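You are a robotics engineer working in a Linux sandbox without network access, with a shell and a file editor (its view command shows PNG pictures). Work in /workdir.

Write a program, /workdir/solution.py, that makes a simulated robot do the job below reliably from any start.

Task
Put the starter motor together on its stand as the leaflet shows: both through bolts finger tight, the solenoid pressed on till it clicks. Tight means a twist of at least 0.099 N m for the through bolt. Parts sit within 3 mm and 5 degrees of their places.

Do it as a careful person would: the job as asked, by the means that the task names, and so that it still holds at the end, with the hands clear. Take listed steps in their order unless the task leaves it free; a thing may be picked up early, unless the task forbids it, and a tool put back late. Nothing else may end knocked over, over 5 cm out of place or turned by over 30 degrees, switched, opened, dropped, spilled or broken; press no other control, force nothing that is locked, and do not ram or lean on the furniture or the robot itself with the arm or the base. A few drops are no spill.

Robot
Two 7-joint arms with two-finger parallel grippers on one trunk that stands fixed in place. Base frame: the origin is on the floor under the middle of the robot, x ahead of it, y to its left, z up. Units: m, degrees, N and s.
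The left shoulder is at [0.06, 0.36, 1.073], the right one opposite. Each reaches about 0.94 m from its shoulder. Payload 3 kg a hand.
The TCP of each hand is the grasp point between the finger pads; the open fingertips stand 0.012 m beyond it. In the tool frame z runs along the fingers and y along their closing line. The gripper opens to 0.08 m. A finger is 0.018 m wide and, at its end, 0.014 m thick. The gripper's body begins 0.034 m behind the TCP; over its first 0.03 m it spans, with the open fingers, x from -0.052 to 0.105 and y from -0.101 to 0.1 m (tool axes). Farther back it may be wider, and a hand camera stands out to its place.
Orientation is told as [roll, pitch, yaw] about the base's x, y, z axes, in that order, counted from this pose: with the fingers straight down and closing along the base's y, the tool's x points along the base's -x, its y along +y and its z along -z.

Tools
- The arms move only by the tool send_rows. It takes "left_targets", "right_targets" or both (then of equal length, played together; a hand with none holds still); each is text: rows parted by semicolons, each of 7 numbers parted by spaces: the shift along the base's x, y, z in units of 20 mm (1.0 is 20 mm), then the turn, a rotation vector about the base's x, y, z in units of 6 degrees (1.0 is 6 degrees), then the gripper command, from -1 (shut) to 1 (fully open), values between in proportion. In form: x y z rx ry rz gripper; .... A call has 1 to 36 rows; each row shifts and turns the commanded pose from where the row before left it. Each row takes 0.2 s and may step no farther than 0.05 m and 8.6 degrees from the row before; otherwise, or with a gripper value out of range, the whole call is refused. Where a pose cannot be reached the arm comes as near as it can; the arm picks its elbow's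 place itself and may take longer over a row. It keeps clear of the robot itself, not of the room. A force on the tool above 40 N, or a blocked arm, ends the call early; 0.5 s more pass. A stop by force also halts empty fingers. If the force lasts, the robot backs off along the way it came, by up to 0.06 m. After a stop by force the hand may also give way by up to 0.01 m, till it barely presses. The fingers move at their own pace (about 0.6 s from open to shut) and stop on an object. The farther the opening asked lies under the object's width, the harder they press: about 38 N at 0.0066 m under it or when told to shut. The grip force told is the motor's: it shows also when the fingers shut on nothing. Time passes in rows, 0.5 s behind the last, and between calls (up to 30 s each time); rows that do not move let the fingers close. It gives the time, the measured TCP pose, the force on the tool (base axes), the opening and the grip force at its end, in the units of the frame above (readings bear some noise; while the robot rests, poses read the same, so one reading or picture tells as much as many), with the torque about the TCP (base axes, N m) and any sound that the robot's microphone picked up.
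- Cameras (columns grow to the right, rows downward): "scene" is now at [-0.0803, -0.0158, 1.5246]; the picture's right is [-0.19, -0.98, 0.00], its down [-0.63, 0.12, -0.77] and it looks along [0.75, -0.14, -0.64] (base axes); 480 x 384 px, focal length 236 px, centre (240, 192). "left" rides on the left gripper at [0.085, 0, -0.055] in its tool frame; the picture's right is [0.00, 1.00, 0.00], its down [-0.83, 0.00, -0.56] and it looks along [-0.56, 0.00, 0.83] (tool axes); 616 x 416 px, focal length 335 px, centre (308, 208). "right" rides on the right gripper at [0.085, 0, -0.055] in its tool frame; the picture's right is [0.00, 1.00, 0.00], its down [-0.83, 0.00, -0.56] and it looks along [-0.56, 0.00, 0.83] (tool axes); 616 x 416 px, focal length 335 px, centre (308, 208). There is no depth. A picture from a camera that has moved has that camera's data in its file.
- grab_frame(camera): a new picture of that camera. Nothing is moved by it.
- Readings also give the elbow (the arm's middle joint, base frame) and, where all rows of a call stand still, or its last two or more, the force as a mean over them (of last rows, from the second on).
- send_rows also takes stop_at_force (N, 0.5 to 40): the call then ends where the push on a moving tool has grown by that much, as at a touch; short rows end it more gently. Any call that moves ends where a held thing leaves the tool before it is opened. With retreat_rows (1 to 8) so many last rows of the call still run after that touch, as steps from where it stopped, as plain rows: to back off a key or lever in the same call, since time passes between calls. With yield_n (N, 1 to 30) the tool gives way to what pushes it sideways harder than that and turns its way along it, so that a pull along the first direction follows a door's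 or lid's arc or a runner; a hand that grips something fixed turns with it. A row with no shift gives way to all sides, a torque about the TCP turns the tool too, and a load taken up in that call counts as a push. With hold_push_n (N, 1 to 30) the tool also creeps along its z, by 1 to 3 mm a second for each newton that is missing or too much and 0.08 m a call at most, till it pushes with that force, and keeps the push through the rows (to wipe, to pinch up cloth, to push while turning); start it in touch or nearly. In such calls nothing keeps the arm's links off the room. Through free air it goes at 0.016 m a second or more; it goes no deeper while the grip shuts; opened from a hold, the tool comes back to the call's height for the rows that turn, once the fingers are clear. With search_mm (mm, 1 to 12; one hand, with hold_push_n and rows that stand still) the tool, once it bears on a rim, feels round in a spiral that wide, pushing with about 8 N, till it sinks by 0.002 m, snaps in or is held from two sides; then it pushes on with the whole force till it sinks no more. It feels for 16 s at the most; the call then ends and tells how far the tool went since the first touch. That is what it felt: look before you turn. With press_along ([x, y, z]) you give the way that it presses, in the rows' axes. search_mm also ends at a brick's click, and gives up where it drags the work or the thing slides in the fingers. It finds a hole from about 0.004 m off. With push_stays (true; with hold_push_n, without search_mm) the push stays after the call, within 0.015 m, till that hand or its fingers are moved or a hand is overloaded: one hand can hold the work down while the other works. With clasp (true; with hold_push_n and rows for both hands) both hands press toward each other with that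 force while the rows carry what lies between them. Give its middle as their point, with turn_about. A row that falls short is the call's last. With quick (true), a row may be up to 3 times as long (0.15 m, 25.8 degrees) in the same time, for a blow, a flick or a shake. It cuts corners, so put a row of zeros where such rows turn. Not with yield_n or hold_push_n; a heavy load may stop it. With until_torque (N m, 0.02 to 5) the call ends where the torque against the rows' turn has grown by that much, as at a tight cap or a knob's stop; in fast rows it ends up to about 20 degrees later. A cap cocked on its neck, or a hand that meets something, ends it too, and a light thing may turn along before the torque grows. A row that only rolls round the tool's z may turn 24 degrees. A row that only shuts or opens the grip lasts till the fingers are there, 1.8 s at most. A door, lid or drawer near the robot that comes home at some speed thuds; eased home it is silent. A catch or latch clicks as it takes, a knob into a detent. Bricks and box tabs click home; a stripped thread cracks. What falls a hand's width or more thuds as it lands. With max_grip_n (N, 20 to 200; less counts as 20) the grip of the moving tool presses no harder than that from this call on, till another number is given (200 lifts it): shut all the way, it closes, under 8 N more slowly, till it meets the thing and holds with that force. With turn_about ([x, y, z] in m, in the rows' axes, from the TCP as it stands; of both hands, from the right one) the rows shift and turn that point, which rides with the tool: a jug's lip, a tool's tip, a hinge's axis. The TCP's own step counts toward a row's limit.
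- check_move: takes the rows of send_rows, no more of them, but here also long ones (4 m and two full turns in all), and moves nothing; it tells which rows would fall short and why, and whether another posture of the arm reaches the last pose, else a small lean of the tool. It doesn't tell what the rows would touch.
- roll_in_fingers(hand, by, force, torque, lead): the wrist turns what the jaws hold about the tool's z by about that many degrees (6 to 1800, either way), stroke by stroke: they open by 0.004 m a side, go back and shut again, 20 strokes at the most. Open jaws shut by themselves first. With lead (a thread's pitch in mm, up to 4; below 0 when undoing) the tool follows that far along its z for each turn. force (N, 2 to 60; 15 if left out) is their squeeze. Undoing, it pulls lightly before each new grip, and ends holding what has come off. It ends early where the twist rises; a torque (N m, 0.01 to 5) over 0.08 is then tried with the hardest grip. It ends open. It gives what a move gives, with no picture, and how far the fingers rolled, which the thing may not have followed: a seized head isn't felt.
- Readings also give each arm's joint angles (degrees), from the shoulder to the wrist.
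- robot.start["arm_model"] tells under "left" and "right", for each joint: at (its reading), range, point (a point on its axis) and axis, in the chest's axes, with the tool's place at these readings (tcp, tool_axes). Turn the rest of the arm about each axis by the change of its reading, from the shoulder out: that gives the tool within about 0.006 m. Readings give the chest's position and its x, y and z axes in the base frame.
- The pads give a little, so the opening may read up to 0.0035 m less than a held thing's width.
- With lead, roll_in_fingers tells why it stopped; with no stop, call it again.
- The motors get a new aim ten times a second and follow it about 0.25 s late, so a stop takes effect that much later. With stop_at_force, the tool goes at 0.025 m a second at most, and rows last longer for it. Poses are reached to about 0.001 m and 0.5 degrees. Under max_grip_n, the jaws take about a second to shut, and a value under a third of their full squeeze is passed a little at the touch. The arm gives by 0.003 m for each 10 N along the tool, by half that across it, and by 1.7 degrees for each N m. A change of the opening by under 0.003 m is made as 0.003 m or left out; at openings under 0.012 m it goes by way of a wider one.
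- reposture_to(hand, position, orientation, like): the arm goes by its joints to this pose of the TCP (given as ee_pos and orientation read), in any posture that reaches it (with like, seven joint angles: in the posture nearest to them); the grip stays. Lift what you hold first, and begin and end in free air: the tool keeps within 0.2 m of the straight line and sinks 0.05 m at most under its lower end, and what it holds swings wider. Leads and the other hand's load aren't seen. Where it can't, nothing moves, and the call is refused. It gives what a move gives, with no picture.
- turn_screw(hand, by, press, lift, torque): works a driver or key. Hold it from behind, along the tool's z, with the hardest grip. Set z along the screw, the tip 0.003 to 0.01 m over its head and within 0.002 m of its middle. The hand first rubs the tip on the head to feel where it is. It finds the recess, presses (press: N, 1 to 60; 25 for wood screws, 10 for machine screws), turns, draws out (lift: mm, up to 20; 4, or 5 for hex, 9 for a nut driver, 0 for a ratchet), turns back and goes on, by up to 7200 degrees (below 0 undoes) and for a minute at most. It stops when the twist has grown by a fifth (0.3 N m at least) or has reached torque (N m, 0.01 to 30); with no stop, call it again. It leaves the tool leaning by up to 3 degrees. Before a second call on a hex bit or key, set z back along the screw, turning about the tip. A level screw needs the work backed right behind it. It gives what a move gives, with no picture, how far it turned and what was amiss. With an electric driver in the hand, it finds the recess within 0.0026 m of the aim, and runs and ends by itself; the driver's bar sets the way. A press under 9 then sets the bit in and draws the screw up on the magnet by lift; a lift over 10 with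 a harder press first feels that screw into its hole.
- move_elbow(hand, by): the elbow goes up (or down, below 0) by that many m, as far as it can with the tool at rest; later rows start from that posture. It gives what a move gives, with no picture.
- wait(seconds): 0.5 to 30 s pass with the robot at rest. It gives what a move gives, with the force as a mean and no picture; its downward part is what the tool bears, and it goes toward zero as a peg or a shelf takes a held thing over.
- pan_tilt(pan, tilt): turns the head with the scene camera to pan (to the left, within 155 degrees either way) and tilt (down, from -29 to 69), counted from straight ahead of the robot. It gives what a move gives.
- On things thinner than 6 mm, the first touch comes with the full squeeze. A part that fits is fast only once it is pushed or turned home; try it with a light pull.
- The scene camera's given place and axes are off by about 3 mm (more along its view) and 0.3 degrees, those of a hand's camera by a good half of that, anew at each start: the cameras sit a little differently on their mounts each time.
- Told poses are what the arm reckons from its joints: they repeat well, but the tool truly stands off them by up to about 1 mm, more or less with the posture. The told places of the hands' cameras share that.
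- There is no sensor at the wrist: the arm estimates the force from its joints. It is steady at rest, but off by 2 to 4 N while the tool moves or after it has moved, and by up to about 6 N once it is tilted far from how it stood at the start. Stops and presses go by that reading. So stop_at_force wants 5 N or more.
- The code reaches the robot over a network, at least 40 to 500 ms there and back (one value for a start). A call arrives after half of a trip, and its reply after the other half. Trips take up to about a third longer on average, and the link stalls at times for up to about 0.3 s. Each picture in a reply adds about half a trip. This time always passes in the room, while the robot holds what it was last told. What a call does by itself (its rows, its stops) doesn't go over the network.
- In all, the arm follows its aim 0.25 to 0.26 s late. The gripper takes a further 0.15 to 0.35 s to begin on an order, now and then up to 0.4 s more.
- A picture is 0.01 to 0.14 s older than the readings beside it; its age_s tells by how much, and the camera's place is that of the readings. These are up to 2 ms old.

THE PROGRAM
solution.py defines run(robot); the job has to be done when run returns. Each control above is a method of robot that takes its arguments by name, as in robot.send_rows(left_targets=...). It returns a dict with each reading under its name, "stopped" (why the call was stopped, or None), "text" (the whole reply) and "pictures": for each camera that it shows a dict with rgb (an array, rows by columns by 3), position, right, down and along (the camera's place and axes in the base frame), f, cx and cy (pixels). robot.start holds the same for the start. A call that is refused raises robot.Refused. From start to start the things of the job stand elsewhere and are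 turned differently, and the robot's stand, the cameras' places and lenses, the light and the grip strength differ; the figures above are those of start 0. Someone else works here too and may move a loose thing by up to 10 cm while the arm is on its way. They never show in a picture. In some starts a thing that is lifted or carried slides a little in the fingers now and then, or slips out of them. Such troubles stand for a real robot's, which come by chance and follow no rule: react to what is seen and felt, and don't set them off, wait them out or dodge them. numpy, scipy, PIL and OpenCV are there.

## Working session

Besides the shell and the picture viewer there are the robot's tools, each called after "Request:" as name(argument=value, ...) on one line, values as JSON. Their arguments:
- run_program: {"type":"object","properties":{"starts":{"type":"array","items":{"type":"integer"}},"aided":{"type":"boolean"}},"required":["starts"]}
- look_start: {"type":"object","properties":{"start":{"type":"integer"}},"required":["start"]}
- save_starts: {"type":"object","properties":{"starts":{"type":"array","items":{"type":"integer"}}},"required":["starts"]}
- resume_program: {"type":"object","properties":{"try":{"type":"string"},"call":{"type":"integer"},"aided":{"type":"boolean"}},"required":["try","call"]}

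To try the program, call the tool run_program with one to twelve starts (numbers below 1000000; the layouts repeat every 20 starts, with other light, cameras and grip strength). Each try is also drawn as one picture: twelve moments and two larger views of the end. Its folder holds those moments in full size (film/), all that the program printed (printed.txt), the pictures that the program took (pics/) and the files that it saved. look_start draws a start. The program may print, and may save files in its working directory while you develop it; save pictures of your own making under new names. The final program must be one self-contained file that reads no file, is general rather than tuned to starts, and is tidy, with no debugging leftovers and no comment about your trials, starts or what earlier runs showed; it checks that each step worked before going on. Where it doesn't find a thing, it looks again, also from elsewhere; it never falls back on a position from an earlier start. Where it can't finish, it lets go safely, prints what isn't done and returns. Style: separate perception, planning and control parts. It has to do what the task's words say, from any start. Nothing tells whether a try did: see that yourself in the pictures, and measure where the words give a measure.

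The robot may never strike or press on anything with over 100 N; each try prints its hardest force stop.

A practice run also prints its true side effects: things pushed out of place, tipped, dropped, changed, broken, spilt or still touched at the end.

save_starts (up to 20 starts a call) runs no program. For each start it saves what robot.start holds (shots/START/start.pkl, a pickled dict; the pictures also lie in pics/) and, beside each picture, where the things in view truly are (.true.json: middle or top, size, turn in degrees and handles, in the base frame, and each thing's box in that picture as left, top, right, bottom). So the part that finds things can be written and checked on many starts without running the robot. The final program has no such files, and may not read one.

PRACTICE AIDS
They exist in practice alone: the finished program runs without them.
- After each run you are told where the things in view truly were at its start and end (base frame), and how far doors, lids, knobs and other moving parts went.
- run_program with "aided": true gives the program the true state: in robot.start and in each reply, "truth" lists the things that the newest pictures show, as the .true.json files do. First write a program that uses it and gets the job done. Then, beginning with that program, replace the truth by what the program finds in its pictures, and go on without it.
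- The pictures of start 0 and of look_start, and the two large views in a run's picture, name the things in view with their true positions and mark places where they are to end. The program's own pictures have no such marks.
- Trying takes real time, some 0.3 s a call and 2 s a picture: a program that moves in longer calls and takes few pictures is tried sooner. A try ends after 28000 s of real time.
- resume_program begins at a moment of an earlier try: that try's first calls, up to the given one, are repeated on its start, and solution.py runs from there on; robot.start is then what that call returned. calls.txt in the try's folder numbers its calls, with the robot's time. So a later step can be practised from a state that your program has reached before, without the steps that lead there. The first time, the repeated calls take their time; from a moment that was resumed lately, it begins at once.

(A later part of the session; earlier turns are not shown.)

View /workdir/runs/002_start1/pics/000_scene.png

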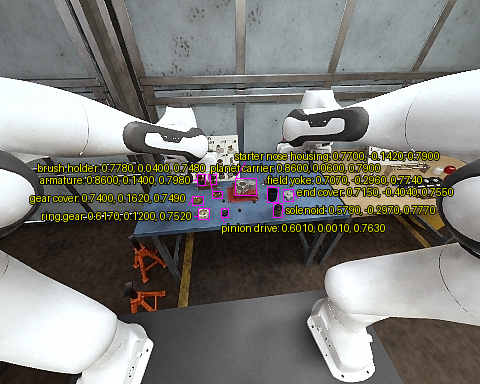

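```bash
cd /workdir; python3 -c "
import json,pickle,collections
T=collections.defaultdict(list)
for s in range(20):
    seen={}
    for c in ['scene','left','right']:
        for t in json.load(open(f'shots/{s}/pics/000_{c}.true.json'))['things']:
            seen[(t['name'],tuple(t['centre']))]=t
    for (n,c),t in seen.items(): T[n].append((s,c,t['yaw'],t['size'],t['foot_top_z'],t['tilt'],{k:v for k,v in t.items() if k not in ('name','centre','yaw','size','foot_top_z','tilt','box')}))
for n in T:
    print(n)
    for r in T[n]: print('   ',*r)
for s in range(20):
    d=pickle.load(open(f'shots/{s}/start.pkl','rb'))
    print(s,d['left_ee_pos'],d['left_orientation'],d['right_ee_pos'],d['right_orientation'],d['chest position'],d['head pan, tilt'],[p['f'] for p in d['pictures'].values()])
"
```

```text
pinion drive
    0 (0.632, 0.039, 0.763) -73.0 [0.04, 0.04, 0.046] [0.74, 0.786] 0 {}
    1 (0.601, 0.001, 0.763) -85.0 [0.04, 0.04, 0.046] [0.74, 0.786] 0 {}
    2 (0.62, 0.037, 0.763) -72.0 [0.04, 0.04, 0.046] [0.74, 0.786] 0 {}
    3 (0.66, 0.031, 0.763) -83.0 [0.04, 0.04, 0.046] [0.74, 0.786] 0 {}
    4 (0.599, 0.058, 0.763) -74.0 [0.04, 0.04, 0.046] [0.74, 0.786] 0 {}
    5 (0.643, 0.029, 0.763) -75.0 [0.04, 0.04, 0.046] [0.74, 0.786] 0 {}
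    6 (0.593, 0.008, 0.763) -69.0 [0.04, 0.04, 0.046] [0.74, 0.786] 0 {}
    7 (0.658, -0.001, 0.763) -93.0 [0.04, 0.04, 0.046] [0.74, 0.786] 0 {}
    8 (0.668, -0.032, 0.763) -99.0 [0.04, 0.04, 0.046] [0.74, 0.786] 0 {}
    9 (0.672, 0.03, 0.763) -101.0 [0.04, 0.04, 0.046] [0.74, 0.786] 0 {}
    10 (0.577, 0.05, 0.763) -79.0 [0.04, 0.04, 0.046] [0.74, 0.786] 0 {}
    11 (0.649, 0.053, 0.763) -92.0 [0.04, 0.04, 0.046] [0.74, 0.786] 0 {}
    12 (0.571, -0.088, 0.763) -101.0 [0.04, 0.04, 0.046] [0.74, 0.786] 0 {}
    13 (0.667, 0.026, 0.763) -101.0 [0.04, 0.04, 0.046] [0.74, 0.786] 0 {}
    14 (0.589, 0.053, 0.763) -70.0 [0.04, 0.04, 0.046] [0.74, 0.786] 0 {}
    15 (0.674, 0.026, 0.763) -104.0 [0.04, 0.04, 0.046] [0.74, 0.786] 0 {}
    16 (0.653, 0.049, 0.763) -119.0 [0.04, 0.04, 0.046] [0.74, 0.786] 0 {}
    17 (0.593, 0.008, 0.763) -60.0 [0.04, 0.04, 0.046] [0.74, 0.786] 0 {}
    18 (0.666, 0.067, 0.763) -94.0 [0.04, 0.04, 0.046] [0.74, 0.786] 0 {}
    19 (0.621, 0.016, 0.763) -73.0 [0.04, 0.04, 0.046] [0.74, 0.786] 0 {}
ring gear
    0 (0.625, 0.135, 0.752) -65.0 [0.06, 0.06, 0.024] [0.74, 0.765] 0 {}
    1 (0.617, 0.12, 0.752) -104.0 [0.06, 0.06, 0.024] [0.74, 0.765] 0 {}
    2 (0.613, 0.123, 0.752) -111.0 [0.06, 0.06, 0.024] [0.74, 0.765] 0 {}
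    3 (0.621, 0.163, 0.752) -79.0 [0.06, 0.06, 0.024] [0.74, 0.765] 0 {}
    4 (0.649, 0.142, 0.752) -92.0 [0.06, 0.06, 0.024] [0.74, 0.765] 0 {}
    5 (0.616, 0.116, 0.752) -105.0 [0.06, 0.06, 0.024] [0.74, 0.765] 0 {}
    6 (0.661, 0.189, 0.752) -57.0 [0.06, 0.06, 0.024] [0.74, 0.765] 0 {}
    7 (0.608, 0.111, 0.752) -111.0 [0.06, 0.06, 0.024] [0.74, 0.765] 0 {}
    8 (0.634, 0.151, 0.752) -62.0 [0.06, 0.06, 0.024] [0.74, 0.765] 0 {}
    9 (0.629, 0.125, 0.752) -83.0 [0.06, 0.06, 0.024] [0.74, 0.765] 0 {}
    10 (0.672, 0.032, 0.752) -87.0 [0.06, 0.06, 0.024] [0.74, 0.765] 0 {}
    11 (0.62, 0.131, 0.752) -122.0 [0.06, 0.06, 0.024] [0.74, 0.765] 0 {}
    12 (0.601, 0.174, 0.752) -89.0 [0.06, 0.06, 0.024] [0.74, 0.765] 0 {}
    13 (0.591, 0.083, 0.752) -80.0 [0.06, 0.06, 0.024] [0.74, 0.765] 0 {}
    14 (0.594, 0.155, 0.752) -70.0 [0.06, 0.06, 0.024] [0.74, 0.765] 0 {}
    15 (0.589, 0.136, 0.752) -79.0 [0.06, 0.06, 0.024] [0.74, 0.765] 0 {}
    16 (0.629, 0.169, 0.752) -74.0 [0.06, 0.06, 0.024] [0.74, 0.765] 0 {}
    17 (0.601, 0.176, 0.752) -94.0 [0.06, 0.06, 0.024] [0.74, 0.765] 0 {}
    18 (0.609, 0.149, 0.752) -68.0 [0.06, 0.06, 0.024] [0.74, 0.765] 0 {}
    19 (0.635, 0.146, 0.752) -75.0 [0.06, 0.06, 0.024] [0.74, 0.765] 0 {}
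planet carrier
    0 (0.86, 0.06, 0.79) -90.0 [0.042, 0.042, 0.091] [0.745, 0.836] 0 {}
    1 (0.86, 0.06, 0.79) -90.0 [0.042, 0.042, 0.091] [0.745, 0.836] 0 {}
    2 (0.86, 0.06, 0.79) -90.0 [0.042, 0.042, 0.091] [0.745, 0.836] 0 {}
    3 (0.86, 0.06, 0.79) -90.0 [0.042, 0.042, 0.091] [0.745, 0.836] 0 {}
    4 (0.86, 0.06, 0.79) -90.0 [0.042, 0.042, 0.091] [0.745, 0.836] 0 {}
    5 (0.86, 0.06, 0.79) -90.0 [0.042, 0.042, 0.091] [0.745, 0.836] 0 {}
    6 (0.86, 0.06, 0.79) -90.0 [0.042, 0.042, 0.091] [0.745, 0.836] 0 {}
    7 (0.86, 0.06, 0.79) -90.0 [0.042, 0.042, 0.091] [0.745, 0.836] 0 {}
    8 (0.86, 0.06, 0.79) -90.0 [0.042, 0.042, 0.091] [0.745, 0.836] 0 {}
    9 (0.86, 0.06, 0.79) -90.0 [0.042, 0.042, 0.091] [0.745, 0.836] 0 {}
    10 (0.86, 0.06, 0.79) -90.0 [0.042, 0.042, 0.091] [0.745, 0.836] 0 {}
    11 (0.86, 0.06, 0.79) -90.0 [0.042, 0.042, 0.091] [0.745, 0.836] 0 {}
    12 (0.86, 0.06, 0.79) -90.0 [0.042, 0.042, 0.091] [0.745, 0.836] 0 {}
    13 (0.86, 0.06, 0.79) -90.0 [0.042, 0.042, 0.091] [0.745, 0.836] 0 {}
    14 (0.86, 0.06, 0.79) -90.0 [0.042, 0.042, 0.091] [0.745, 0.836] 0 {}
    15 (0.86, 0.06, 0.79) -90.0 [0.042, 0.042, 0.091] [0.745, 0.836] 0 {}
    16 (0.86, 0.06, 0.79) -90.0 [0.042, 0.042, 0.091] [0.745, 0.836] 0 {}
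    17 (0.86, 0.06, 0.79) -90.0 [0.042, 0.042, 0.091] [0.745, 0.836] 0 {}
    18 (0.86, 0.06, 0.79) -90.0 [0.042, 0.042, 0.091] [0.745, 0.836] 0 {}
    19 (0.86, 0.06, 0.79) -90.0 [0.042, 0.042, 0.091] [0.745, 0.836] 0 {}
planet gear
    0 (0.647, -0.058, 0.746) -114.0 [0.017, 0.017, 0.013] [0.74, 0.753] 0 {}
    0 (0.646, -0.137, 0.746) -81.0 [0.017, 0.017, 0.013] [0.74, 0.753] 0 {}
    1 (0.684, -0.182, 0.746) -69.0 [0.017, 0.017, 0.013] [0.74, 0.753] 0 {}
    1 (0.713, 0.003, 0.746) -109.0 [0.017, 0.017, 0.013] [0.74, 0.753] 0 {}
    1 (0.625, -0.086, 0.746) -107.0 [0.017, 0.017, 0.013] [0.74, 0.753] 0 {}
    2 (0.677, -0.15, 0.746) -115.0 [0.017, 0.017, 0.013] [0.74, 0.753] 0 {}
    2 (0.583, -0.098, 0.746) -66.0 [0.017, 0.017, 0.013] [0.74, 0.753] 0 {}
    2 (0.634, -0.164, 0.746) -96.0 [0.017, 0.017, 0.013] [0.74, 0.753] 0 {}
    3 (0.658, -0.167, 0.746) -66.0 [0.017, 0.017, 0.013] [0.74, 0.753] 0 {}
    3 (0.714, -0.229, 0.746) -88.0 [0.017, 0.017, 0.013] [0.74, 0.753] 0 {}
    3 (0.576, -0.075, 0.746) -103.0 [0.017, 0.017, 0.013] [0.74, 0.753] 0 {}
    4 (0.614, -0.044, 0.746) -122.0 [0.017, 0.017, 0.013] [0.74, 0.753] 0 {}
    4 (0.667, -0.122, 0.746) -93.0 [0.017, 0.017, 0.013] [0.74, 0.753] 0 {}
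    4 (0.628, -0.116, 0.746) -105.0 [0.017, 0.017, 0.013] [0.74, 0.753] 0 {}
    5 (0.596, -0.063, 0.746) -80.0 [0.017, 0.017, 0.013] [0.74, 0.753] 0 {}
    5 (0.637, -0.072, 0.746) -62.0 [0.017, 0.017, 0.013] [0.74, 0.753] 0 {}
    5 (0.64, -0.274, 0.746) -116.0 [0.017, 0.017, 0.013] [0.74, 0.753] 0 {}
    6 (0.573, -0.155, 0.746) -66.0 [0.017, 0.017, 0.013] [0.74, 0.753] 0 {}
    6 (0.6, -0.231, 0.746) -90.0 [0.017, 0.017, 0.013] [0.74, 0.753] 0 {}
    6 (0.589, -0.081, 0.746) -97.0 [0.017, 0.017, 0.013] [0.74, 0.753] 0 {}
    7 (0.664, -0.083, 0.746) -53.0 [0.017, 0.017, 0.013] [0.74, 0.753] 0 {}
    7 (0.623, -0.093, 0.746) -104.0 [0.017, 0.017, 0.013] [0.74, 0.753] 0 {}
    7 (0.602, -0.129, 0.746) -116.0 [0.017, 0.017, 0.013] [0.74, 0.753] 0 {}
    8 (0.576, -0.129, 0.746) -79.0 [0.017, 0.017, 0.013] [0.74, 0.753] 0 {}
    8 (0.609, -0.076, 0.746) -116.0 [0.017, 0.017, 0.013] [0.74, 0.753] 0 {}
    8 (0.617, -0.144, 0.746) -78.0 [0.017, 0.017, 0.013] [0.74, 0.753] 0 {}
    9 (0.684, -0.1, 0.746) -113.0 [0.017, 0.017, 0.013] [0.74, 0.753] 0 {}
    9 (0.589, -0.216, 0.746) -74.0 [0.017, 0.017, 0.013] [0.74, 0.753] 0 {}
    9 (0.611, -0.059, 0.746) -83.0 [0.017, 0.017, 0.013] [0.74, 0.753] 0 {}
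    10 (0.679, -0.17, 0.746) -71.0 [0.017, 0.017, 0.013] [0.74, 0.753] 0 {}
    10 (0.653, -0.043, 0.746) -110.0 [0.017, 0.017, 0.013] [0.74, 0.753] 0 {}
    10 (0.628, -0.22, 0.746) -113.0 [0.017, 0.017, 0.013] [0.74, 0.753] 0 {}
    11 (0.616, -0.05, 0.746) -76.0 [0.017, 0.017, 0.013] [0.74, 0.753] 0 {}
    11 (0.677, -0.162, 0.746) -99.0 [0.017, 0.017, 0.013] [0.74, 0.753] 0 {}
    11 (0.653, -0.118, 0.746) -101.0 [0.017, 0.017, 0.013] [0.74, 0.753] 0 {}
    12 (0.624, -0.061, 0.746) -81.0 [0.017, 0.017, 0.013] [0.74, 0.753] 0 {}
    12 (0.663, -0.198, 0.746) -54.0 [0.017, 0.017, 0.013] [0.74, 0.753] 0 {}
    12 (0.668, -0.072, 0.746) -121.0 [0.017, 0.017, 0.013] [0.74, 0.753] 0 {}
    13 (0.684, -0.061, 0.746) -116.0 [0.017, 0.017, 0.013] [0.74, 0.753] 0 {}
    13 (0.573, -0.165, 0.746) -66.0 [0.017, 0.017, 0.013] [0.74, 0.753] 0 {}
    13 (0.652, -0.212, 0.746) -129.0 [0.017, 0.017, 0.013] [0.74, 0.753] 0 {}
    14 (0.665, -0.158, 0.746) -119.0 [0.017, 0.017, 0.013] [0.74, 0.753] 0 {}
    14 (0.579, -0.111, 0.746) -88.0 [0.017, 0.017, 0.013] [0.74, 0.753] 0 {}
    14 (0.657, -0.09, 0.746) -112.0 [0.017, 0.017, 0.013] [0.74, 0.753] 0 {}
    15 (0.603, -0.007, 0.746) -74.0 [0.017, 0.017, 0.013] [0.74, 0.753] 0 {}
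    15 (0.635, -0.054, 0.746) -67.0 [0.017, 0.017, 0.013] [0.74, 0.753] 0 {}
    15 (0.671, -0.109, 0.746) -117.0 [0.017, 0.017, 0.013] [0.74, 0.753] 0 {}
    16 (0.608, -0.079, 0.746) -104.0 [0.017, 0.017, 0.013] [0.74, 0.753] 0 {}
    16 (0.634, -0.25, 0.746) -82.0 [0.017, 0.017, 0.013] [0.74, 0.753] 0 {}
    16 (0.679, -0.273, 0.746) -124.0 [0.017, 0.017, 0.013] [0.74, 0.753] 0 {}
    17 (0.622, -0.086, 0.746) -108.0 [0.017, 0.017, 0.013] [0.74, 0.753] 0 {}
    17 (0.655, -0.021, 0.746) -110.0 [0.017, 0.017, 0.013] [0.74, 0.753] 0 {}
    17 (0.663, -0.256, 0.746) -100.0 [0.017, 0.017, 0.013] [0.74, 0.753] 0 {}
    18 (0.617, -0.017, 0.746) -92.0 [0.017, 0.017, 0.013] [0.74, 0.753] 0 {}
    18 (0.682, -0.008, 0.746) -68.0 [0.017, 0.017, 0.013] [0.74, 0.753] 0 {}
    18 (0.68, -0.267, 0.746) -125.0 [0.017, 0.017, 0.013] [0.74, 0.753] 0 {}
    19 (0.681, -0.048, 0.746) -92.0 [0.017, 0.017, 0.013] [0.74, 0.753] 0 {}
    19 (0.583, -0.101, 0.746) -111.0 [0.017, 0.017, 0.013] [0.74, 0.753] 0 {}
    19 (0.663, -0.107, 0.746) -118.0 [0.017, 0.017, 0.013] [0.74, 0.753] 0 {}
gear cover
    0 (0.759, 0.185, 0.749) -62.0 [0.067, 0.067, 0.019] [0.74, 0.759] 0 {}
    1 (0.74, 0.162, 0.749) -97.0 [0.067, 0.067, 0.019] [0.74, 0.759] 0 {}
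    2 (0.741, 0.166, 0.749) -108.0 [0.067, 0.067, 0.019] [0.74, 0.759] 0 {}
    3 (0.727, 0.133, 0.749) -72.0 [0.067, 0.067, 0.019] [0.74, 0.759] 0 {}
    4 (0.763, 0.129, 0.749) -90.0 [0.067, 0.067, 0.019] [0.74, 0.759] 0 {}
    5 (0.761, 0.188, 0.749) -87.0 [0.067, 0.067, 0.019] [0.74, 0.759] 0 {}
    6 (0.778, 0.179, 0.749) -108.0 [0.067, 0.067, 0.019] [0.74, 0.759] 0 {}
    7 (0.748, 0.172, 0.749) -105.0 [0.067, 0.067, 0.019] [0.74, 0.759] 0 {}
    8 (0.725, 0.194, 0.749) -87.0 [0.067, 0.067, 0.019] [0.74, 0.759] 0 {}
    9 (0.72, 0.163, 0.749) -75.0 [0.067, 0.067, 0.019] [0.74, 0.759] 0 {}
    10 (0.769, 0.143, 0.749) -107.0 [0.067, 0.067, 0.019] [0.74, 0.759] 0 {}
    11 (0.766, 0.189, 0.749) -104.0 [0.067, 0.067, 0.019] [0.74, 0.759] 0 {}
    12 (0.633, 0.043, 0.749) -75.0 [0.067, 0.067, 0.019] [0.74, 0.759] 0 {}
    13 (0.763, 0.192, 0.749) -97.0 [0.067, 0.067, 0.019] [0.74, 0.759] 0 {}
    14 (0.733, 0.18, 0.749) -66.0 [0.067, 0.067, 0.019] [0.74, 0.759] 0 {}
    15 (0.741, 0.199, 0.749) -78.0 [0.067, 0.067, 0.019] [0.74, 0.759] 0 {}
    16 (0.77, 0.173, 0.749) -72.0 [0.067, 0.067, 0.019] [0.74, 0.759] 0 {}
    17 (0.778, 0.191, 0.749) -79.0 [0.067, 0.067, 0.019] [0.74, 0.759] 0 {}
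    18 (0.763, 0.199, 0.749) -62.0 [0.067, 0.067, 0.019] [0.74, 0.759] 0 {}
    19 (0.761, 0.148, 0.749) -128.0 [0.067, 0.067, 0.019] [0.74, 0.759] 0 {}
armature
    0 (0.86, 0.14, 0.798) -90.0 [0.046, 0.046, 0.106] [0.745, 0.851] 0 {}
    1 (0.86, 0.14, 0.798) -90.0 [0.046, 0.046, 0.106] [0.745, 0.851] 0 {}
    2 (0.86, 0.14, 0.798) -90.0 [0.046, 0.046, 0.106] [0.745, 0.851] 0 {}
    3 (0.86, 0.14, 0.798) -90.0 [0.046, 0.046, 0.106] [0.745, 0.851] 0 {}
    4 (0.86, 0.14, 0.798) -90.0 [0.046, 0.046, 0.106] [0.745, 0.851] 0 {}
    5 (0.86, 0.14, 0.798) -90.0 [0.046, 0.046, 0.106] [0.745, 0.851] 0 {}
    6 (0.86, 0.14, 0.798) -90.0 [0.046, 0.046, 0.106] [0.745, 0.851] 0 {}
    7 (0.86, 0.14, 0.798) -90.0 [0.046, 0.046, 0.106] [0.745, 0.851] 0 {}
    8 (0.86, 0.14, 0.798) -90.0 [0.046, 0.046, 0.106] [0.745, 0.851] 0 {}
    9 (0.86, 0.14, 0.798) -90.0 [0.046, 0.046, 0.106] [0.745, 0.851] 0 {}
    10 (0.86, 0.14, 0.798) -90.0 [0.046, 0.046, 0.106] [0.745, 0.851] 0 {}
    11 (0.86, 0.14, 0.798) -90.0 [0.046, 0.046, 0.106] [0.745, 0.851] 0 {}
    12 (0.86, 0.14, 0.798) -90.0 [0.046, 0.046, 0.106] [0.745, 0.851] 0 {}
    13 (0.86, 0.14, 0.798) -90.0 [0.046, 0.046, 0.106] [0.745, 0.851] 0 {}
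    14 (0.86, 0.14, 0.798) -90.0 [0.046, 0.046, 0.106] [0.745, 0.851] 0 {}
    15 (0.86, 0.14, 0.798) -90.0 [0.046, 0.046, 0.106] [0.745, 0.851] 0 {}
    16 (0.86, 0.14, 0.798) -90.0 [0.046, 0.046, 0.106] [0.745, 0.851] 0 {}
    17 (0.86, 0.14, 0.798) -90.0 [0.046, 0.046, 0.106] [0.745, 0.851] 0 {}
    18 (0.86, 0.14, 0.798) -90.0 [0.046, 0.046, 0.106] [0.745, 0.851] 0 {}
    19 (0.86, 0.14, 0.798) -90.0 [0.046, 0.046, 0.106] [0.745, 0.851] 0 {}
field yoke
    0 (0.79, -0.313, 0.774) -78.0 [0.06, 0.06, 0.068] [0.74, 0.808] 0 {}
    1 (0.707, -0.296, 0.774) -115.0 [0.06, 0.06, 0.068] [0.74, 0.808] 0 {}
    2 (0.763, -0.266, 0.774) -99.0 [0.06, 0.06, 0.068] [0.74, 0.808] 0 {}
    3 (0.732, -0.309, 0.774) -90.0 [0.06, 0.06, 0.068] [0.74, 0.808] 0 {}
    4 (0.744, -0.286, 0.774) -103.0 [0.06, 0.06, 0.068] [0.74, 0.808] 0 {}
    5 (0.718, -0.283, 0.774) -73.0 [0.06, 0.06, 0.068] [0.74, 0.808] 0 {}
    6 (0.718, -0.276, 0.774) -104.0 [0.06, 0.06, 0.068] [0.74, 0.808] 0 {}
    7 (0.729, -0.278, 0.774) -68.0 [0.06, 0.06, 0.068] [0.74, 0.808] 0 {}
    8 (0.703, -0.275, 0.774) -92.0 [0.06, 0.06, 0.068] [0.74, 0.808] 0 {}
    9 (0.758, -0.259, 0.774) -85.0 [0.06, 0.06, 0.068] [0.74, 0.808] 0 {}
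    10 (0.781, -0.271, 0.774) -61.0 [0.06, 0.06, 0.068] [0.74, 0.808] 0 {}
    11 (0.746, -0.282, 0.774) -65.0 [0.06, 0.06, 0.068] [0.74, 0.808] 0 {}
    12 (0.772, -0.267, 0.774) -94.0 [0.06, 0.06, 0.068] [0.74, 0.808] 0 {}
    13 (0.731, -0.279, 0.774) -109.0 [0.06, 0.06, 0.068] [0.74, 0.808] 0 {}
    14 (0.75, -0.312, 0.774) -77.0 [0.06, 0.06, 0.068] [0.74, 0.808] 0 {}
    15 (0.739, -0.307, 0.774) -115.0 [0.06, 0.06, 0.068] [0.74, 0.808] 0 {}
    16 (0.754, -0.262, 0.774) -85.0 [0.06, 0.06, 0.068] [0.74, 0.808] 0 {}
    17 (0.754, -0.305, 0.774) -107.0 [0.06, 0.06, 0.068] [0.74, 0.808] 0 {}
    18 (0.779, -0.281, 0.774) -60.0 [0.06, 0.06, 0.068] [0.74, 0.808] 0 {}
    19 (0.7, -0.263, 0.774) -83.0 [0.06, 0.06, 0.068] [0.74, 0.808] 0 {}
brush holder
    0 (0.754, 0.044, 0.748) -117.0 [0.06, 0.06, 0.016] [0.74, 0.756] 0 {}
    1 (0.778, 0.04, 0.748) -95.0 [0.06, 0.06, 0.016] [0.74, 0.756] 0 {}
    2 (0.752, 0.038, 0.748) -84.0 [0.06, 0.06, 0.016] [0.74, 0.756] 0 {}
    3 (0.76, 0.03, 0.748) -96.0 [0.06, 0.06, 0.016] [0.74, 0.756] 0 {}
    4 (0.703, 0.026, 0.748) -106.0 [0.06, 0.06, 0.016] [0.74, 0.756] 0 {}
    5 (0.781, 0.031, 0.748) -71.0 [0.06, 0.06, 0.016] [0.74, 0.756] 0 {}
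    6 (0.742, 0.071, 0.748) -103.0 [0.06, 0.06, 0.016] [0.74, 0.756] 0 {}
    7 (0.748, 0.008, 0.748) -123.0 [0.06, 0.06, 0.016] [0.74, 0.756] 0 {}
    8 (0.772, 0.075, 0.748) -61.0 [0.06, 0.06, 0.016] [0.74, 0.756] 0 {}
    9 (0.772, 0.039, 0.748) -104.0 [0.06, 0.06, 0.016] [0.74, 0.756] 0 {}
    10 (0.786, 0.021, 0.748) -70.0 [0.06, 0.06, 0.016] [0.74, 0.756] 0 {}
    11 (0.731, 0.011, 0.748) -59.0 [0.06, 0.06, 0.016] [0.74, 0.756] 0 {}
    12 (0.737, 0.028, 0.748) -101.0 [0.06, 0.06, 0.016] [0.74, 0.756] 0 {}
    13 (0.76, 0.024, 0.748) -114.0 [0.06, 0.06, 0.016] [0.74, 0.756] 0 {}
    14 (0.674, 0.026, 0.748) -61.0 [0.06, 0.06, 0.016] [0.74, 0.756] 0 {}
    15 (0.766, 0.026, 0.748) -101.0 [0.06, 0.06, 0.016] [0.74, 0.756] 0 {}
    16 (0.756, 0.059, 0.748) -98.0 [0.06, 0.06, 0.016] [0.74, 0.756] 0 {}
    17 (0.76, 0.043, 0.748) -72.0 [0.06, 0.06, 0.016] [0.74, 0.756] 0 {}
    18 (0.765, 0.015, 0.748) -73.0 [0.06, 0.06, 0.016] [0.74, 0.756] 0 {}
    19 (0.753, 0.013, 0.748) -102.0 [0.06, 0.06, 0.016] [0.74, 0.756] 0 {}
end cover
    0 (0.727, -0.399, 0.755) -88.0 [0.06, 0.099, 0.03] [0.74, 0.77] 0 {}
    1 (0.715, -0.404, 0.755) -107.0 [0.06, 0.099, 0.03] [0.74, 0.77] 0 {}
    2 (0.701, -0.43, 0.755) -93.0 [0.06, 0.099, 0.03] [0.74, 0.77] 0 {}
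    3 (0.686, -0.412, 0.755) -67.0 [0.06, 0.099, 0.03] [0.74, 0.77] 0 {}
    4 (0.695, -0.424, 0.755) -69.0 [0.06, 0.099, 0.03] [0.74, 0.77] 0 {}
    5 (0.642, -0.418, 0.755) -86.0 [0.06, 0.099, 0.03] [0.74, 0.77] 0 {}
    6 (0.754, -0.386, 0.755) -67.0 [0.06, 0.099, 0.03] [0.74, 0.77] 0 {}
    7 (0.735, -0.439, 0.755) -99.0 [0.06, 0.099, 0.03] [0.74, 0.77] 0 {}
    8 (0.739, -0.445, 0.755) -85.0 [0.06, 0.099, 0.03] [0.74, 0.77] 0 {}
    9 (0.711, -0.434, 0.755) -85.0 [0.06, 0.099, 0.03] [0.74, 0.77] 0 {}
    10 (0.638, -0.398, 0.755) -56.0 [0.06, 0.099, 0.03] [0.74, 0.77] 0 {}
    11 (0.616, -0.378, 0.755) -121.0 [0.06, 0.099, 0.03] [0.74, 0.77] 0 {}
    12 (0.651, -0.363, 0.755) -72.0 [0.06, 0.099, 0.03] [0.74, 0.77] 0 {}
    13 (0.745, -0.418, 0.755) -87.0 [0.06, 0.099, 0.03] [0.74, 0.77] 0 {}
    14 (0.701, -0.417, 0.755) -107.0 [0.06, 0.099, 0.03] [0.74, 0.77] 0 {}
    15 (0.615, -0.384, 0.755) -59.0 [0.06, 0.099, 0.03] [0.74, 0.77] 0 {}
    16 (0.656, -0.419, 0.755) -88.0 [0.06, 0.099, 0.03] [0.74, 0.77] 0 {}
    17 (0.77, -0.407, 0.755) -110.0 [0.06, 0.099, 0.03] [0.74, 0.77] 0 {}
    18 (0.659, -0.386, 0.755) -124.0 [0.06, 0.099, 0.03] [0.74, 0.77] 0 {}
    19 (0.727, -0.415, 0.755) -61.0 [0.06, 0.099, 0.03] [0.74, 0.77] 0 {}
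through bolt
    0 (0.857, -0.36, 0.812) -90.0 [0.016, 0.016, 0.135] [0.745, 0.88] 3 {}
    0 (0.863, -0.415, 0.812) -90.0 [0.016, 0.016, 0.135] [0.745, 0.88] 3 {}
    1 (0.857, -0.36, 0.812) -90.0 [0.016, 0.016, 0.135] [0.745, 0.88] 3 {}
    1 (0.863, -0.415, 0.812) -90.0 [0.016, 0.016, 0.135] [0.745, 0.88] 3 {}
    2 (0.857, -0.36, 0.812) -90.0 [0.016, 0.016, 0.135] [0.745, 0.88] 3 {}
    2 (0.863, -0.415, 0.812) -90.0 [0.016, 0.016, 0.135] [0.745, 0.88] 3 {}
    3 (0.857, -0.36, 0.812) -90.0 [0.016, 0.016, 0.135] [0.745, 0.88] 3 {}
    3 (0.863, -0.415, 0.812) -90.0 [0.016, 0.016, 0.135] [0.745, 0.88] 3 {}
    4 (0.857, -0.36, 0.812) -90.0 [0.016, 0.016, 0.135] [0.745, 0.88] 3 {}
    4 (0.863, -0.415, 0.812) -90.0 [0.016, 0.016, 0.135] [0.745, 0.88] 3 {}
    5 (0.857, -0.36, 0.812) -90.0 [0.016, 0.016, 0.135] [0.745, 0.88] 3 {}
    5 (0.863, -0.415, 0.812) -90.0 [0.016, 0.016, 0.135] [0.745, 0.88] 3 {}
    6 (0.857, -0.36, 0.812) -90.0 [0.016, 0.016, 0.135] [0.745, 0.88] 3 {}
    6 (0.863, -0.415, 0.812) -90.0 [0.016, 0.016, 0.135] [0.745, 0.88] 3 {}
    7 (0.857, -0.36, 0.812) -90.0 [0.016, 0.016, 0.135] [0.745, 0.88] 3 {}
    7 (0.863, -0.415, 0.812) -90.0 [0.016, 0.016, 0.135] [0.745, 0.88] 3 {}
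    8 (0.857, -0.36, 0.812) -90.0 [0.016, 0.016, 0.135] [0.745, 0.88] 3 {}
    8 (0.863, -0.415, 0.812) -90.0 [0.016, 0.016, 0.135] [0.745, 0.88] 3 {}
    9 (0.857, -0.36, 0.812) -90.0 [0.016, 0.016, 0.135] [0.745, 0.88] 3 {}
    9 (0.863, -0.415, 0.812) -90.0 [0.016, 0.016, 0.135] [0.745, 0.88] 3 {}
    10 (0.857, -0.36, 0.812) -90.0 [0.016, 0.016, 0.135] [0.745, 0.88] 3 {}
    10 (0.863, -0.415, 0.812) -90.0 [0.016, 0.016, 0.135] [0.745, 0.88] 3 {}
    11 (0.857, -0.36, 0.812) -90.0 [0.016, 0.016, 0.135] [0.745, 0.88] 3 {}
    11 (0.863, -0.415, 0.812) -90.0 [0.016, 0.016, 0.135] [0.745, 0.88] 3 {}
    12 (0.857, -0.36, 0.812) -90.0 [0.016, 0.016, 0.135] [0.745, 0.88] 3 {}
    12 (0.863, -0.415, 0.812) -90.0 [0.016, 0.016, 0.135] [0.745, 0.88] 3 {}
    13 (0.857, -0.36, 0.812) -90.0 [0.016, 0.016, 0.135] [0.745, 0.88] 3 {}
    13 (0.863, -0.415, 0.812) -90.0 [0.016, 0.016, 0.135] [0.745, 0.88] 3 {}
    14 (0.857, -0.36, 0.812) -90.0 [0.016, 0.016, 0.135] [0.745, 0.88] 3 {}
    14 (0.863, -0.415, 0.812) -90.0 [0.016, 0.016, 0.135] [0.745, 0.88] 3 {}
    15 (0.857, -0.36, 0.812) -90.0 [0.016, 0.016, 0.135] [0.745, 0.88] 3 {}
    15 (0.863, -0.415, 0.812) -90.0 [0.016, 0.016, 0.135] [0.745, 0.88] 3 {}
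    16 (0.857, -0.36, 0.812) -90.0 [0.016, 0.016, 0.135] [0.745, 0.88] 3 {}
    16 (0.863, -0.415, 0.812) -90.0 [0.016, 0.016, 0.135] [0.745, 0.88] 3 {}
    17 (0.857, -0.36, 0.812) -90.0 [0.016, 0.016, 0.135] [0.745, 0.88] 3 {}
    17 (0.863, -0.415, 0.812) -90.0 [0.016, 0.016, 0.135] [0.745, 0.88] 3 {}
    18 (0.857, -0.36, 0.812) -90.0 [0.016, 0.016, 0.135] [0.745, 0.88] 3 {}
    18 (0.863, -0.415, 0.812) -90.0 [0.016, 0.016, 0.135] [0.745, 0.88] 3 {}
    19 (0.857, -0.36, 0.812) -90.0 [0.016, 0.016, 0.135] [0.745, 0.88] 3 {}
    19 (0.863, -0.415, 0.812) -90.0 [0.016, 0.016, 0.135] [0.745, 0.88] 3 {}
solenoid
    0 (0.651, -0.316, 0.777) -65.0 [0.044, 0.044, 0.074] [0.74, 0.814] 0 {}
    1 (0.579, -0.297, 0.777) -77.0 [0.044, 0.044, 0.074] [0.74, 0.814] 0 {}
    2 (0.62, -0.291, 0.777) -108.0 [0.044, 0.044, 0.074] [0.74, 0.814] 0 {}
    3 (0.649, -0.311, 0.777) -76.0 [0.044, 0.044, 0.074] [0.74, 0.814] 0 {}
    4 (0.578, -0.276, 0.777) -98.0 [0.044, 0.044, 0.074] [0.74, 0.814] 0 {}
    5 (0.605, -0.332, 0.777) -59.0 [0.044, 0.044, 0.074] [0.74, 0.814] 0 {}
    6 (0.631, -0.347, 0.777) -115.0 [0.044, 0.044, 0.074] [0.74, 0.814] 0 {}
    7 (0.624, -0.296, 0.777) -118.0 [0.044, 0.044, 0.074] [0.74, 0.814] 0 {}
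    8 (0.6, -0.255, 0.777) -84.0 [0.044, 0.044, 0.074] [0.74, 0.814] 0 {}
    9 (0.624, -0.319, 0.777) -57.0 [0.044, 0.044, 0.074] [0.74, 0.814] 0 {}
    10 (0.67, -0.272, 0.777) -101.0 [0.044, 0.044, 0.074] [0.74, 0.814] 0 {}
    11 (0.632, -0.239, 0.777) -117.0 [0.044, 0.044, 0.074] [0.74, 0.814] 0 {}
    12 (0.621, -0.267, 0.777) -125.0 [0.044, 0.044, 0.074] [0.74, 0.814] 0 {}
    13 (0.602, -0.265, 0.777) -85.0 [0.044, 0.044, 0.074] [0.74, 0.814] 0 {}
    14 (0.597, -0.278, 0.777) -114.0 [0.044, 0.044, 0.074] [0.74, 0.814] 0 {}
    15 (0.638, -0.26, 0.777) -107.0 [0.044, 0.044, 0.074] [0.74, 0.814] 0 {}
    16 (0.67, -0.187, 0.777) -80.0 [0.044, 0.044, 0.074] [0.74, 0.814] 0 {}
    17 (0.633, -0.329, 0.777) -120.0 [0.044, 0.044, 0.074] [0.74, 0.814] 0 {}
    18 (0.606, -0.236, 0.777) -56.0 [0.044, 0.044, 0.074] [0.74, 0.814] 0 {}
    19 (0.578, -0.27, 0.777) -89.0 [0.044, 0.044, 0.074] [0.74, 0.814] 0 {}
solenoid plunger
    1 (0.86, -0.305, 0.77) -90.0 [0.02, 0.02, 0.05] [0.745, 0.795] 0 {}
    2 (0.86, -0.305, 0.77) -90.0 [0.02, 0.02, 0.05] [0.745, 0.795] 0 {}
    3 (0.86, -0.305, 0.77) -90.0 [0.02, 0.02, 0.05] [0.745, 0.795] 0 {}
    4 (0.86, -0.305, 0.77) -90.0 [0.02, 0.02, 0.05] [0.745, 0.795] 0 {}
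    5 (0.86, -0.305, 0.77) -90.0 [0.02, 0.02, 0.05] [0.745, 0.795] 0 {}
    6 (0.86, -0.305, 0.77) -90.0 [0.02, 0.02, 0.05] [0.745, 0.795] 0 {}
    7 (0.86, -0.305, 0.77) -90.0 [0.02, 0.02, 0.05] [0.745, 0.795] 0 {}
    8 (0.86, -0.305, 0.77) -90.0 [0.02, 0.02, 0.05] [0.745, 0.795] 0 {}
    9 (0.86, -0.305, 0.77) -90.0 [0.02, 0.02, 0.05] [0.745, 0.795] 0 {}
    10 (0.86, -0.305, 0.77) -90.0 [0.02, 0.02, 0.05] [0.745, 0.795] 0 {}
    11 (0.86, -0.305, 0.77) -90.0 [0.02, 0.02, 0.05] [0.745, 0.795] 0 {}
    12 (0.86, -0.305, 0.77) -90.0 [0.02, 0.02, 0.05] [0.745, 0.795] 0 {}
    13 (0.86, -0.305, 0.77) -90.0 [0.02, 0.02, 0.05] [0.745, 0.795] 0 {}
    14 (0.86, -0.305, 0.77) -90.0 [0.02, 0.02, 0.05] [0.745, 0.795] 0 {}
    15 (0.86, -0.305, 0.77) -90.0 [0.02, 0.02, 0.05] [0.745, 0.795] 0 {}
    16 (0.86, -0.305, 0.77) -90.0 [0.02, 0.02, 0.05] [0.745, 0.795] 0 {}
    17 (0.86, -0.305, 0.77) -90.0 [0.02, 0.02, 0.05] [0.745, 0.795] 0 {}
    18 (0.86, -0.305, 0.77) -90.0 [0.02, 0.02, 0.05] [0.745, 0.795] 0 {}
    19 (0.86, -0.305, 0.77) -90.0 [0.02, 0.02, 0.05] [0.745, 0.795] 0 {}
starter nose housing
    1 (0.77, -0.142, 0.79) -90.0 [0.124, 0.114, 0.082] [0.749, 0.831] 0 {}
    2 (0.77, -0.142, 0.79) -90.0 [0.124, 0.114, 0.082] [0.749, 0.831] 0 {}
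    3 (0.77, -0.142, 0.79) -90.0 [0.124, 0.114, 0.082] [0.749, 0.831] 0 {}
    4 (0.77, -0.142, 0.79) -90.0 [0.124, 0.114, 0.082] [0.749, 0.831] 0 {}
    5 (0.77, -0.142, 0.79) -90.0 [0.124, 0.114, 0.082] [0.749, 0.831] 0 {}
    6 (0.77, -0.142, 0.79) -90.0 [0.124, 0.114, 0.082] [0.749, 0.831] 0 {}
    7 (0.77, -0.142, 0.79) -90.0 [0.124, 0.114, 0.082] [0.749, 0.831] 0 {}
    8 (0.77, -0.142, 0.79) -90.0 [0.124, 0.114, 0.082] [0.749, 0.831] 0 {}
    9 (0.77, -0.142, 0.79) -90.0 [0.124, 0.114, 0.082] [0.749, 0.831] 0 {}
    10 (0.77, -0.142, 0.79) -90.0 [0.124, 0.114, 0.082] [0.749, 0.831] 0 {}
    11 (0.77, -0.142, 0.79) -90.0 [0.124, 0.114, 0.082] [0.749, 0.831] 0 {}
    13 (0.77, -0.142, 0.79) -90.0 [0.124, 0.114, 0.082] [0.749, 0.831] 0 {}
    14 (0.77, -0.142, 0.79) -90.0 [0.124, 0.114, 0.082] [0.749, 0.831] 0 {}
    15 (0.77, -0.142, 0.79) -90.0 [0.124, 0.114, 0.082] [0.749, 0.831] 0 {}
    16 (0.77, -0.142, 0.79) -90.0 [0.124, 0.114, 0.082] [0.749, 0.831] 0 {}
    17 (0.77, -0.142, 0.79) -90.0 [0.124, 0.114, 0.082] [0.749, 0.831] 0 {}
    18 (0.77, -0.142, 0.79) -90.0 [0.124, 0.114, 0.082] [0.749, 0.831] 0 {}
    19 (0.77, -0.142, 0.79) -90.0 [0.124, 0.114, 0.082] [0.749, 0.831] 0 {}
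0 [0.5467, 0.2439, 1.0559] [0.0, -0.1, -0.1] [0.3479, -0.6659, 1.0399] [0.0, 0.0, 0.0] [-0.0, 0.0001, 1.0729] [-10.7, 39.8] [235.5, 335.4, 335.4]
1 [0.542, 0.1132, 1.0626] [0.1, 0.2, 0.0] [0.492, -0.3089, 1.1109] [0.0, -0.1, 0.0] [-0.0001, -0.0001, 1.0731] [-6.4, 41.8] [180.0, 335.4, 335.4]
2 [0.6236, 0.157, 1.1188] [0.0, 0.0, -0.1] [0.4581, -0.2578, 1.0684] [0.0, 0.0, 0.0] [-0.0001, -0.0, 1.0731] [-5.7, 42.6] [193.6, 335.4, 335.4]
3 [0.6313, 0.2116, 1.1196] [0.0, 0.0, 0.0] [0.579, -0.334, 1.044] [0.0, 0.1, 0.0] [-0.0001, -0.0, 1.0729] [-9.8, 46.9] [215.0, 335.4, 335.4]
4 [0.6322, 0.1763, 1.0991] [0.0, 0.0, 0.0] [0.627, -0.2914, 1.0715] [0.1, 0.1, -0.2] [0.0003, 0.0001, 1.073] [-12.6, 43.0] [234.7, 335.4, 335.4]
5 [0.5544, 0.1373, 1.1192] [0.0, 0.0, -0.1] [0.5025, -0.2465, 1.0428] [0.0, 0.0, -0.1] [0.0001, -0.0001, 1.073] [-8.1, 42.1] [217.7, 335.4, 335.4]
6 [0.6443, 0.1523, 1.102] [0.0, 0.0, 0.0] [0.5419, -0.297, 1.0641] [0.0, 0.0, -0.1] [0.0001, -0.0, 1.073] [-5.6, 42.5] [207.2, 335.4, 335.4]
7 [0.5465, 0.1332, 1.1146] [0.0, 0.0, -0.1] [0.5835, -0.342, 1.0968] [0.0, 0.0, 0.0] [-0.0, -0.0, 1.073] [-10.9, 42.6] [246.6, 335.4, 335.4]
8 [0.5425, 0.2209, 1.1257] [0.1, 0.0, 0.2] [0.5781, -0.3191, 1.1137] [0.0, 0.0, 0.0] [-0.0001, 0.0, 1.073] [-11.1, 42.8] [202.0, 335.4, 335.4]
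9 [0.5175, 0.1242, 1.1264] [0.0, 0.0, -0.1] [0.5564, -0.2531, 1.0866] [0.0, -0.1, 0.0] [-0.0001, -0.0002, 1.073] [-12.3, 34.9] [202.4, 335.4, 335.4]
10 [0.5699, 0.2167, 1.1065] [0.0, 0.0, 0.1] [0.4334, -0.2978, 1.0363] [0.0, 0.0, 0.0] [0.0, -0.0, 1.0729] [-8.1, 34.5] [181.1, 335.4, 335.4]
11 [0.5182, 0.1963, 1.0517] [0.0, 0.0, -0.1] [0.5198, -0.2817, 1.1035] [0.0, 0.0, 0.0] [-0.0001, 0.0001, 1.0729] [-8.7, 42.2] [227.4, 335.4, 335.4]
12 [0.4867, 0.1667, 1.0692] [0.0, 0.0, 0.0] [0.4637, -0.3086, 1.1186] [0.0, 0.0, 0.0] [0.0, -0.0003, 1.0729] [-4.7, 43.3] [211.9, 335.4, 335.4]
13 [0.5932, 0.2612, 1.0942] [0.1, 0.1, 0.0] [0.5764, -0.2913, 1.074] [0.0, 0.0, 0.0] [0.0001, -0.0002, 1.073] [-5.0, 43.0] [212.8, 335.4, 335.4]
14 [0.5514, 0.1174, 1.036] [0.0, 0.2, 0.0] [0.6291, -0.2639, 1.1031] [0.0, 0.0, 0.0] [-0.0001, 0.0, 1.0731] [-7.6, 42.5] [200.6, 335.4, 335.4]
15 [0.5863, 0.2065, 1.071] [0.0, 0.0, 0.0] [0.5775, -0.3201, 1.1325] [0.0, 0.1, 0.0] [-0.0, 0.0001, 1.0731] [-4.4, 44.4] [245.0, 335.4, 335.4]
16 [0.6474, 0.2163, 1.0742] [0.0, 0.0, 0.0] [0.5862, -0.2858, 1.0348] [0.0, 0.0, 0.0] [0.0001, 0.0, 1.0729] [-9.1, 42.2] [217.2, 335.4, 335.4]
17 [0.5822, 0.1515, 1.1222] [0.0, 0.0, 0.0] [0.4736, -0.2947, 1.0381] [0.1, 0.0, -0.1] [0.0, 0.0, 1.073] [-3.8, 42.4] [201.6, 335.4, 335.4]
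18 [0.5948, 0.2608, 1.1256] [0.0, 0.0, 0.0] [0.5719, -0.2193, 1.1307] [0.0, -0.1, 0.1] [0.0001, 0.0001, 1.0729] [-10.8, 42.8] [195.1, 335.4, 335.4]
19 [0.6298, 0.211, 1.0958] [0.0, -0.1, 0.0] [0.553, -0.2809, 1.0396] [0.0, 0.0, 0.0] [0.0001, -0.0001, 1.0734] [-10.2, 45.2] [216.1, 335.4, 335.4]
```

```bash
cd /workdir; mkdir -p v; python3 -c "
import pickle,numpy as np,cv2
for k in range(2):
  ims=[]
  for s in range(k*12,k*12+12):
    if s>=20: ims.append(np.zeros((384,480,3),np.uint8)); continue
    d=pickle.load(open(f'shots/{s}/start.pkl','rb'))
    ims.append(d['pictures']['scene']['rgb'])
  M=np.vstack([np.hstack(ims[i*4:i*4+4]) for i in range(3)])
  cv2.imwrite(f'v/scenes{k}.png',M[...,::-1])
"
```

```text
(no output)
```

View /workdir/v/scenes0.png

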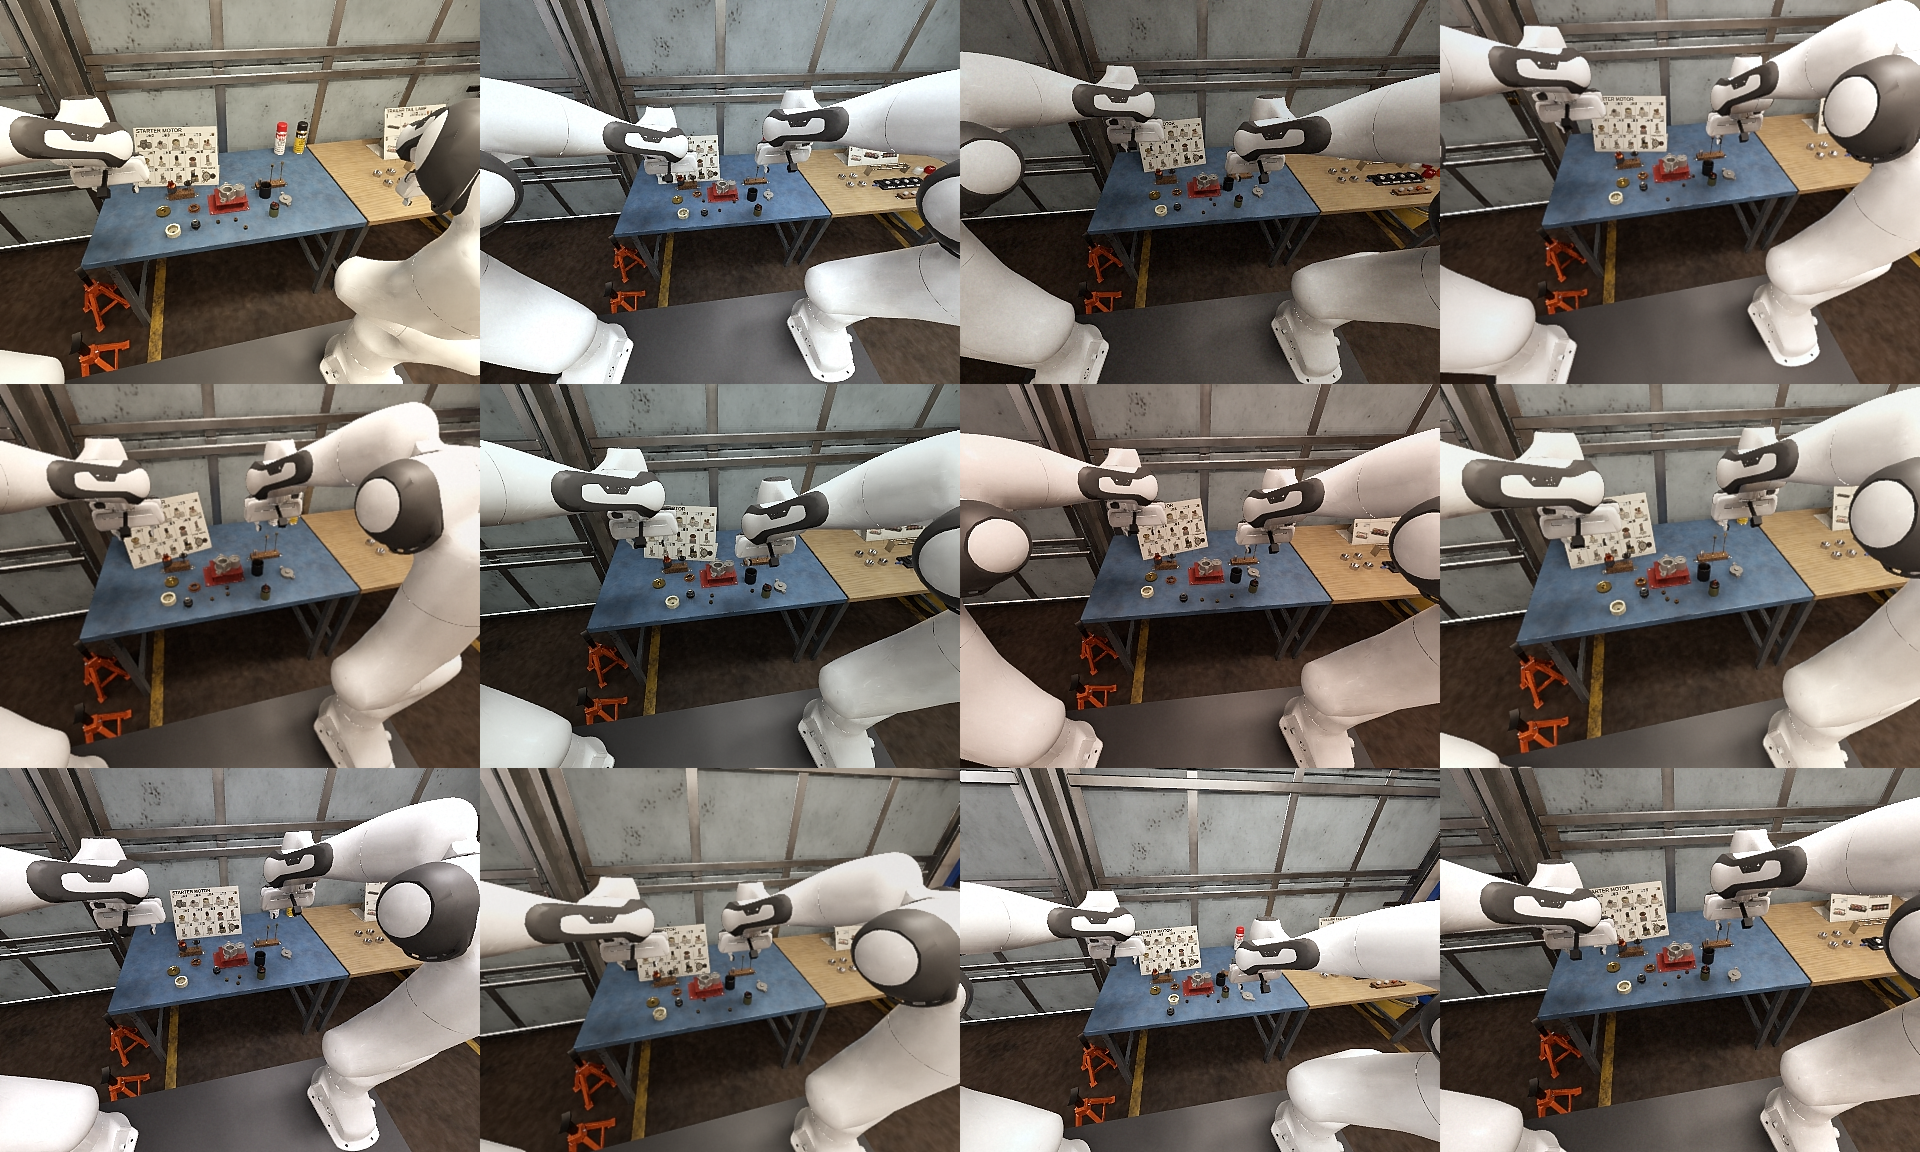

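```bash
cd /workdir; cat > lib0.py <<'EOF'
import numpy as np, cv2, json, pickle
from scipy.spatial.transform import Rotation as Rot
R0=np.diag([-1.,1,-1])
def ori(r,p,y): return Rot.from_euler('xyz',[r,p,y],degrees=True).as_matrix()@R0
class Arm:
    def __init__(s,robot,name,state):
        s.r=robot; s.n=name; s.st=state; s.g=min(1,s.st['last'][name+'_grip_width']/0.04-1)
    @property
    def p(s): return np.array(s.st['last'][s.n+'_ee_pos'])
    @property
    def R(s): return ori(*s.st['last'][s.n+'_orientation'])
    @property
    def F(s): return np.array(s.st['last'][s.n+'_wrist_force'])
    @property
    def w(s): return s.st['last'][s.n+'_grip_width']
    def rows(s,rows,**kw):
        txt='; '.join(' '.join('%.4f'%v for v in r) for r in rows)
        s.st['last']=s.r.send_rows(**{s.n+'_targets':txt},**kw)
        return s.st['last']
    def move(s,p=None,R=None,step=0.04,astep=8,g=None,hold=0,**kw):
        if g is not None: s.g=g
        d=np.zeros(3) if p is None else np.array(p)-s.p
        w=np.zeros(3) if R is None else Rot.from_matrix(R@s.R.T).as_rotvec(degrees=True)
        n=int(max(1,np.ceil(np.linalg.norm(d)/step),np.ceil(np.linalg.norm(w)/astep)))
        rows=[[*(d/n/0.02),*(w/n/6),s.g]]*n+[[0]*6+[s.g]]*hold
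        for i in range(0,len(rows),36):
            r=s.rows(rows[i:i+36],**kw)
            if r['stopped']: print('stopped',r['stopped']); break
        return r
    def shot(s,name):
        r=s.r.grab_frame(camera=s.n)
        pic=r['pictures'][s.n]
        pickle.dump(dict(pic=pic,p=s.p,R=s.R,truth=r.get('truth')),open(name+'.pkl','wb'))
        cv2.imwrite(name+'.png',pic['rgb'][::-1,::-1,::-1])
        return r
    def look(s,target,dist,yaw=0,pitch=0,roll=0):
        R=ori(roll,pitch,yaw)
        al=R@np.array([-0.563,0,0.826])
        p=np.array(target)-al*dist-R@np.array([0.085,0,-0.055])
        return s.move(p,R)
def arms(robot):
    st={'last':robot.start}
    return Arm(robot,'left',st),Arm(robot,'right',st)
EOF
cat > body.py <<'EOF'
def run(robot):
    L,R=arms(robot)
    r=L.look([1.02,0.12,0.86],0.36,pitch=-25)
    print(r['text']); print(r.keys(), r['pictures'].keys())
    r=L.shot('leaf0'); print(r['text'], r.keys()); print(r.get('truth'))
    for i,(y,z) in enumerate([(0.22,0.93),(0.12,0.93),(0.02,0.93),(0.02,0.86),(0.12,0.86),(0.22,0.86)]):
        r=L.look([1.04,y,z],0.24,pitch=-25); print(L.p, r['stopped'])
        L.shot('leaf%d'%(i+1))
EOF
cat lib0.py body.py > solution.py
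```

```text
(no output)
```

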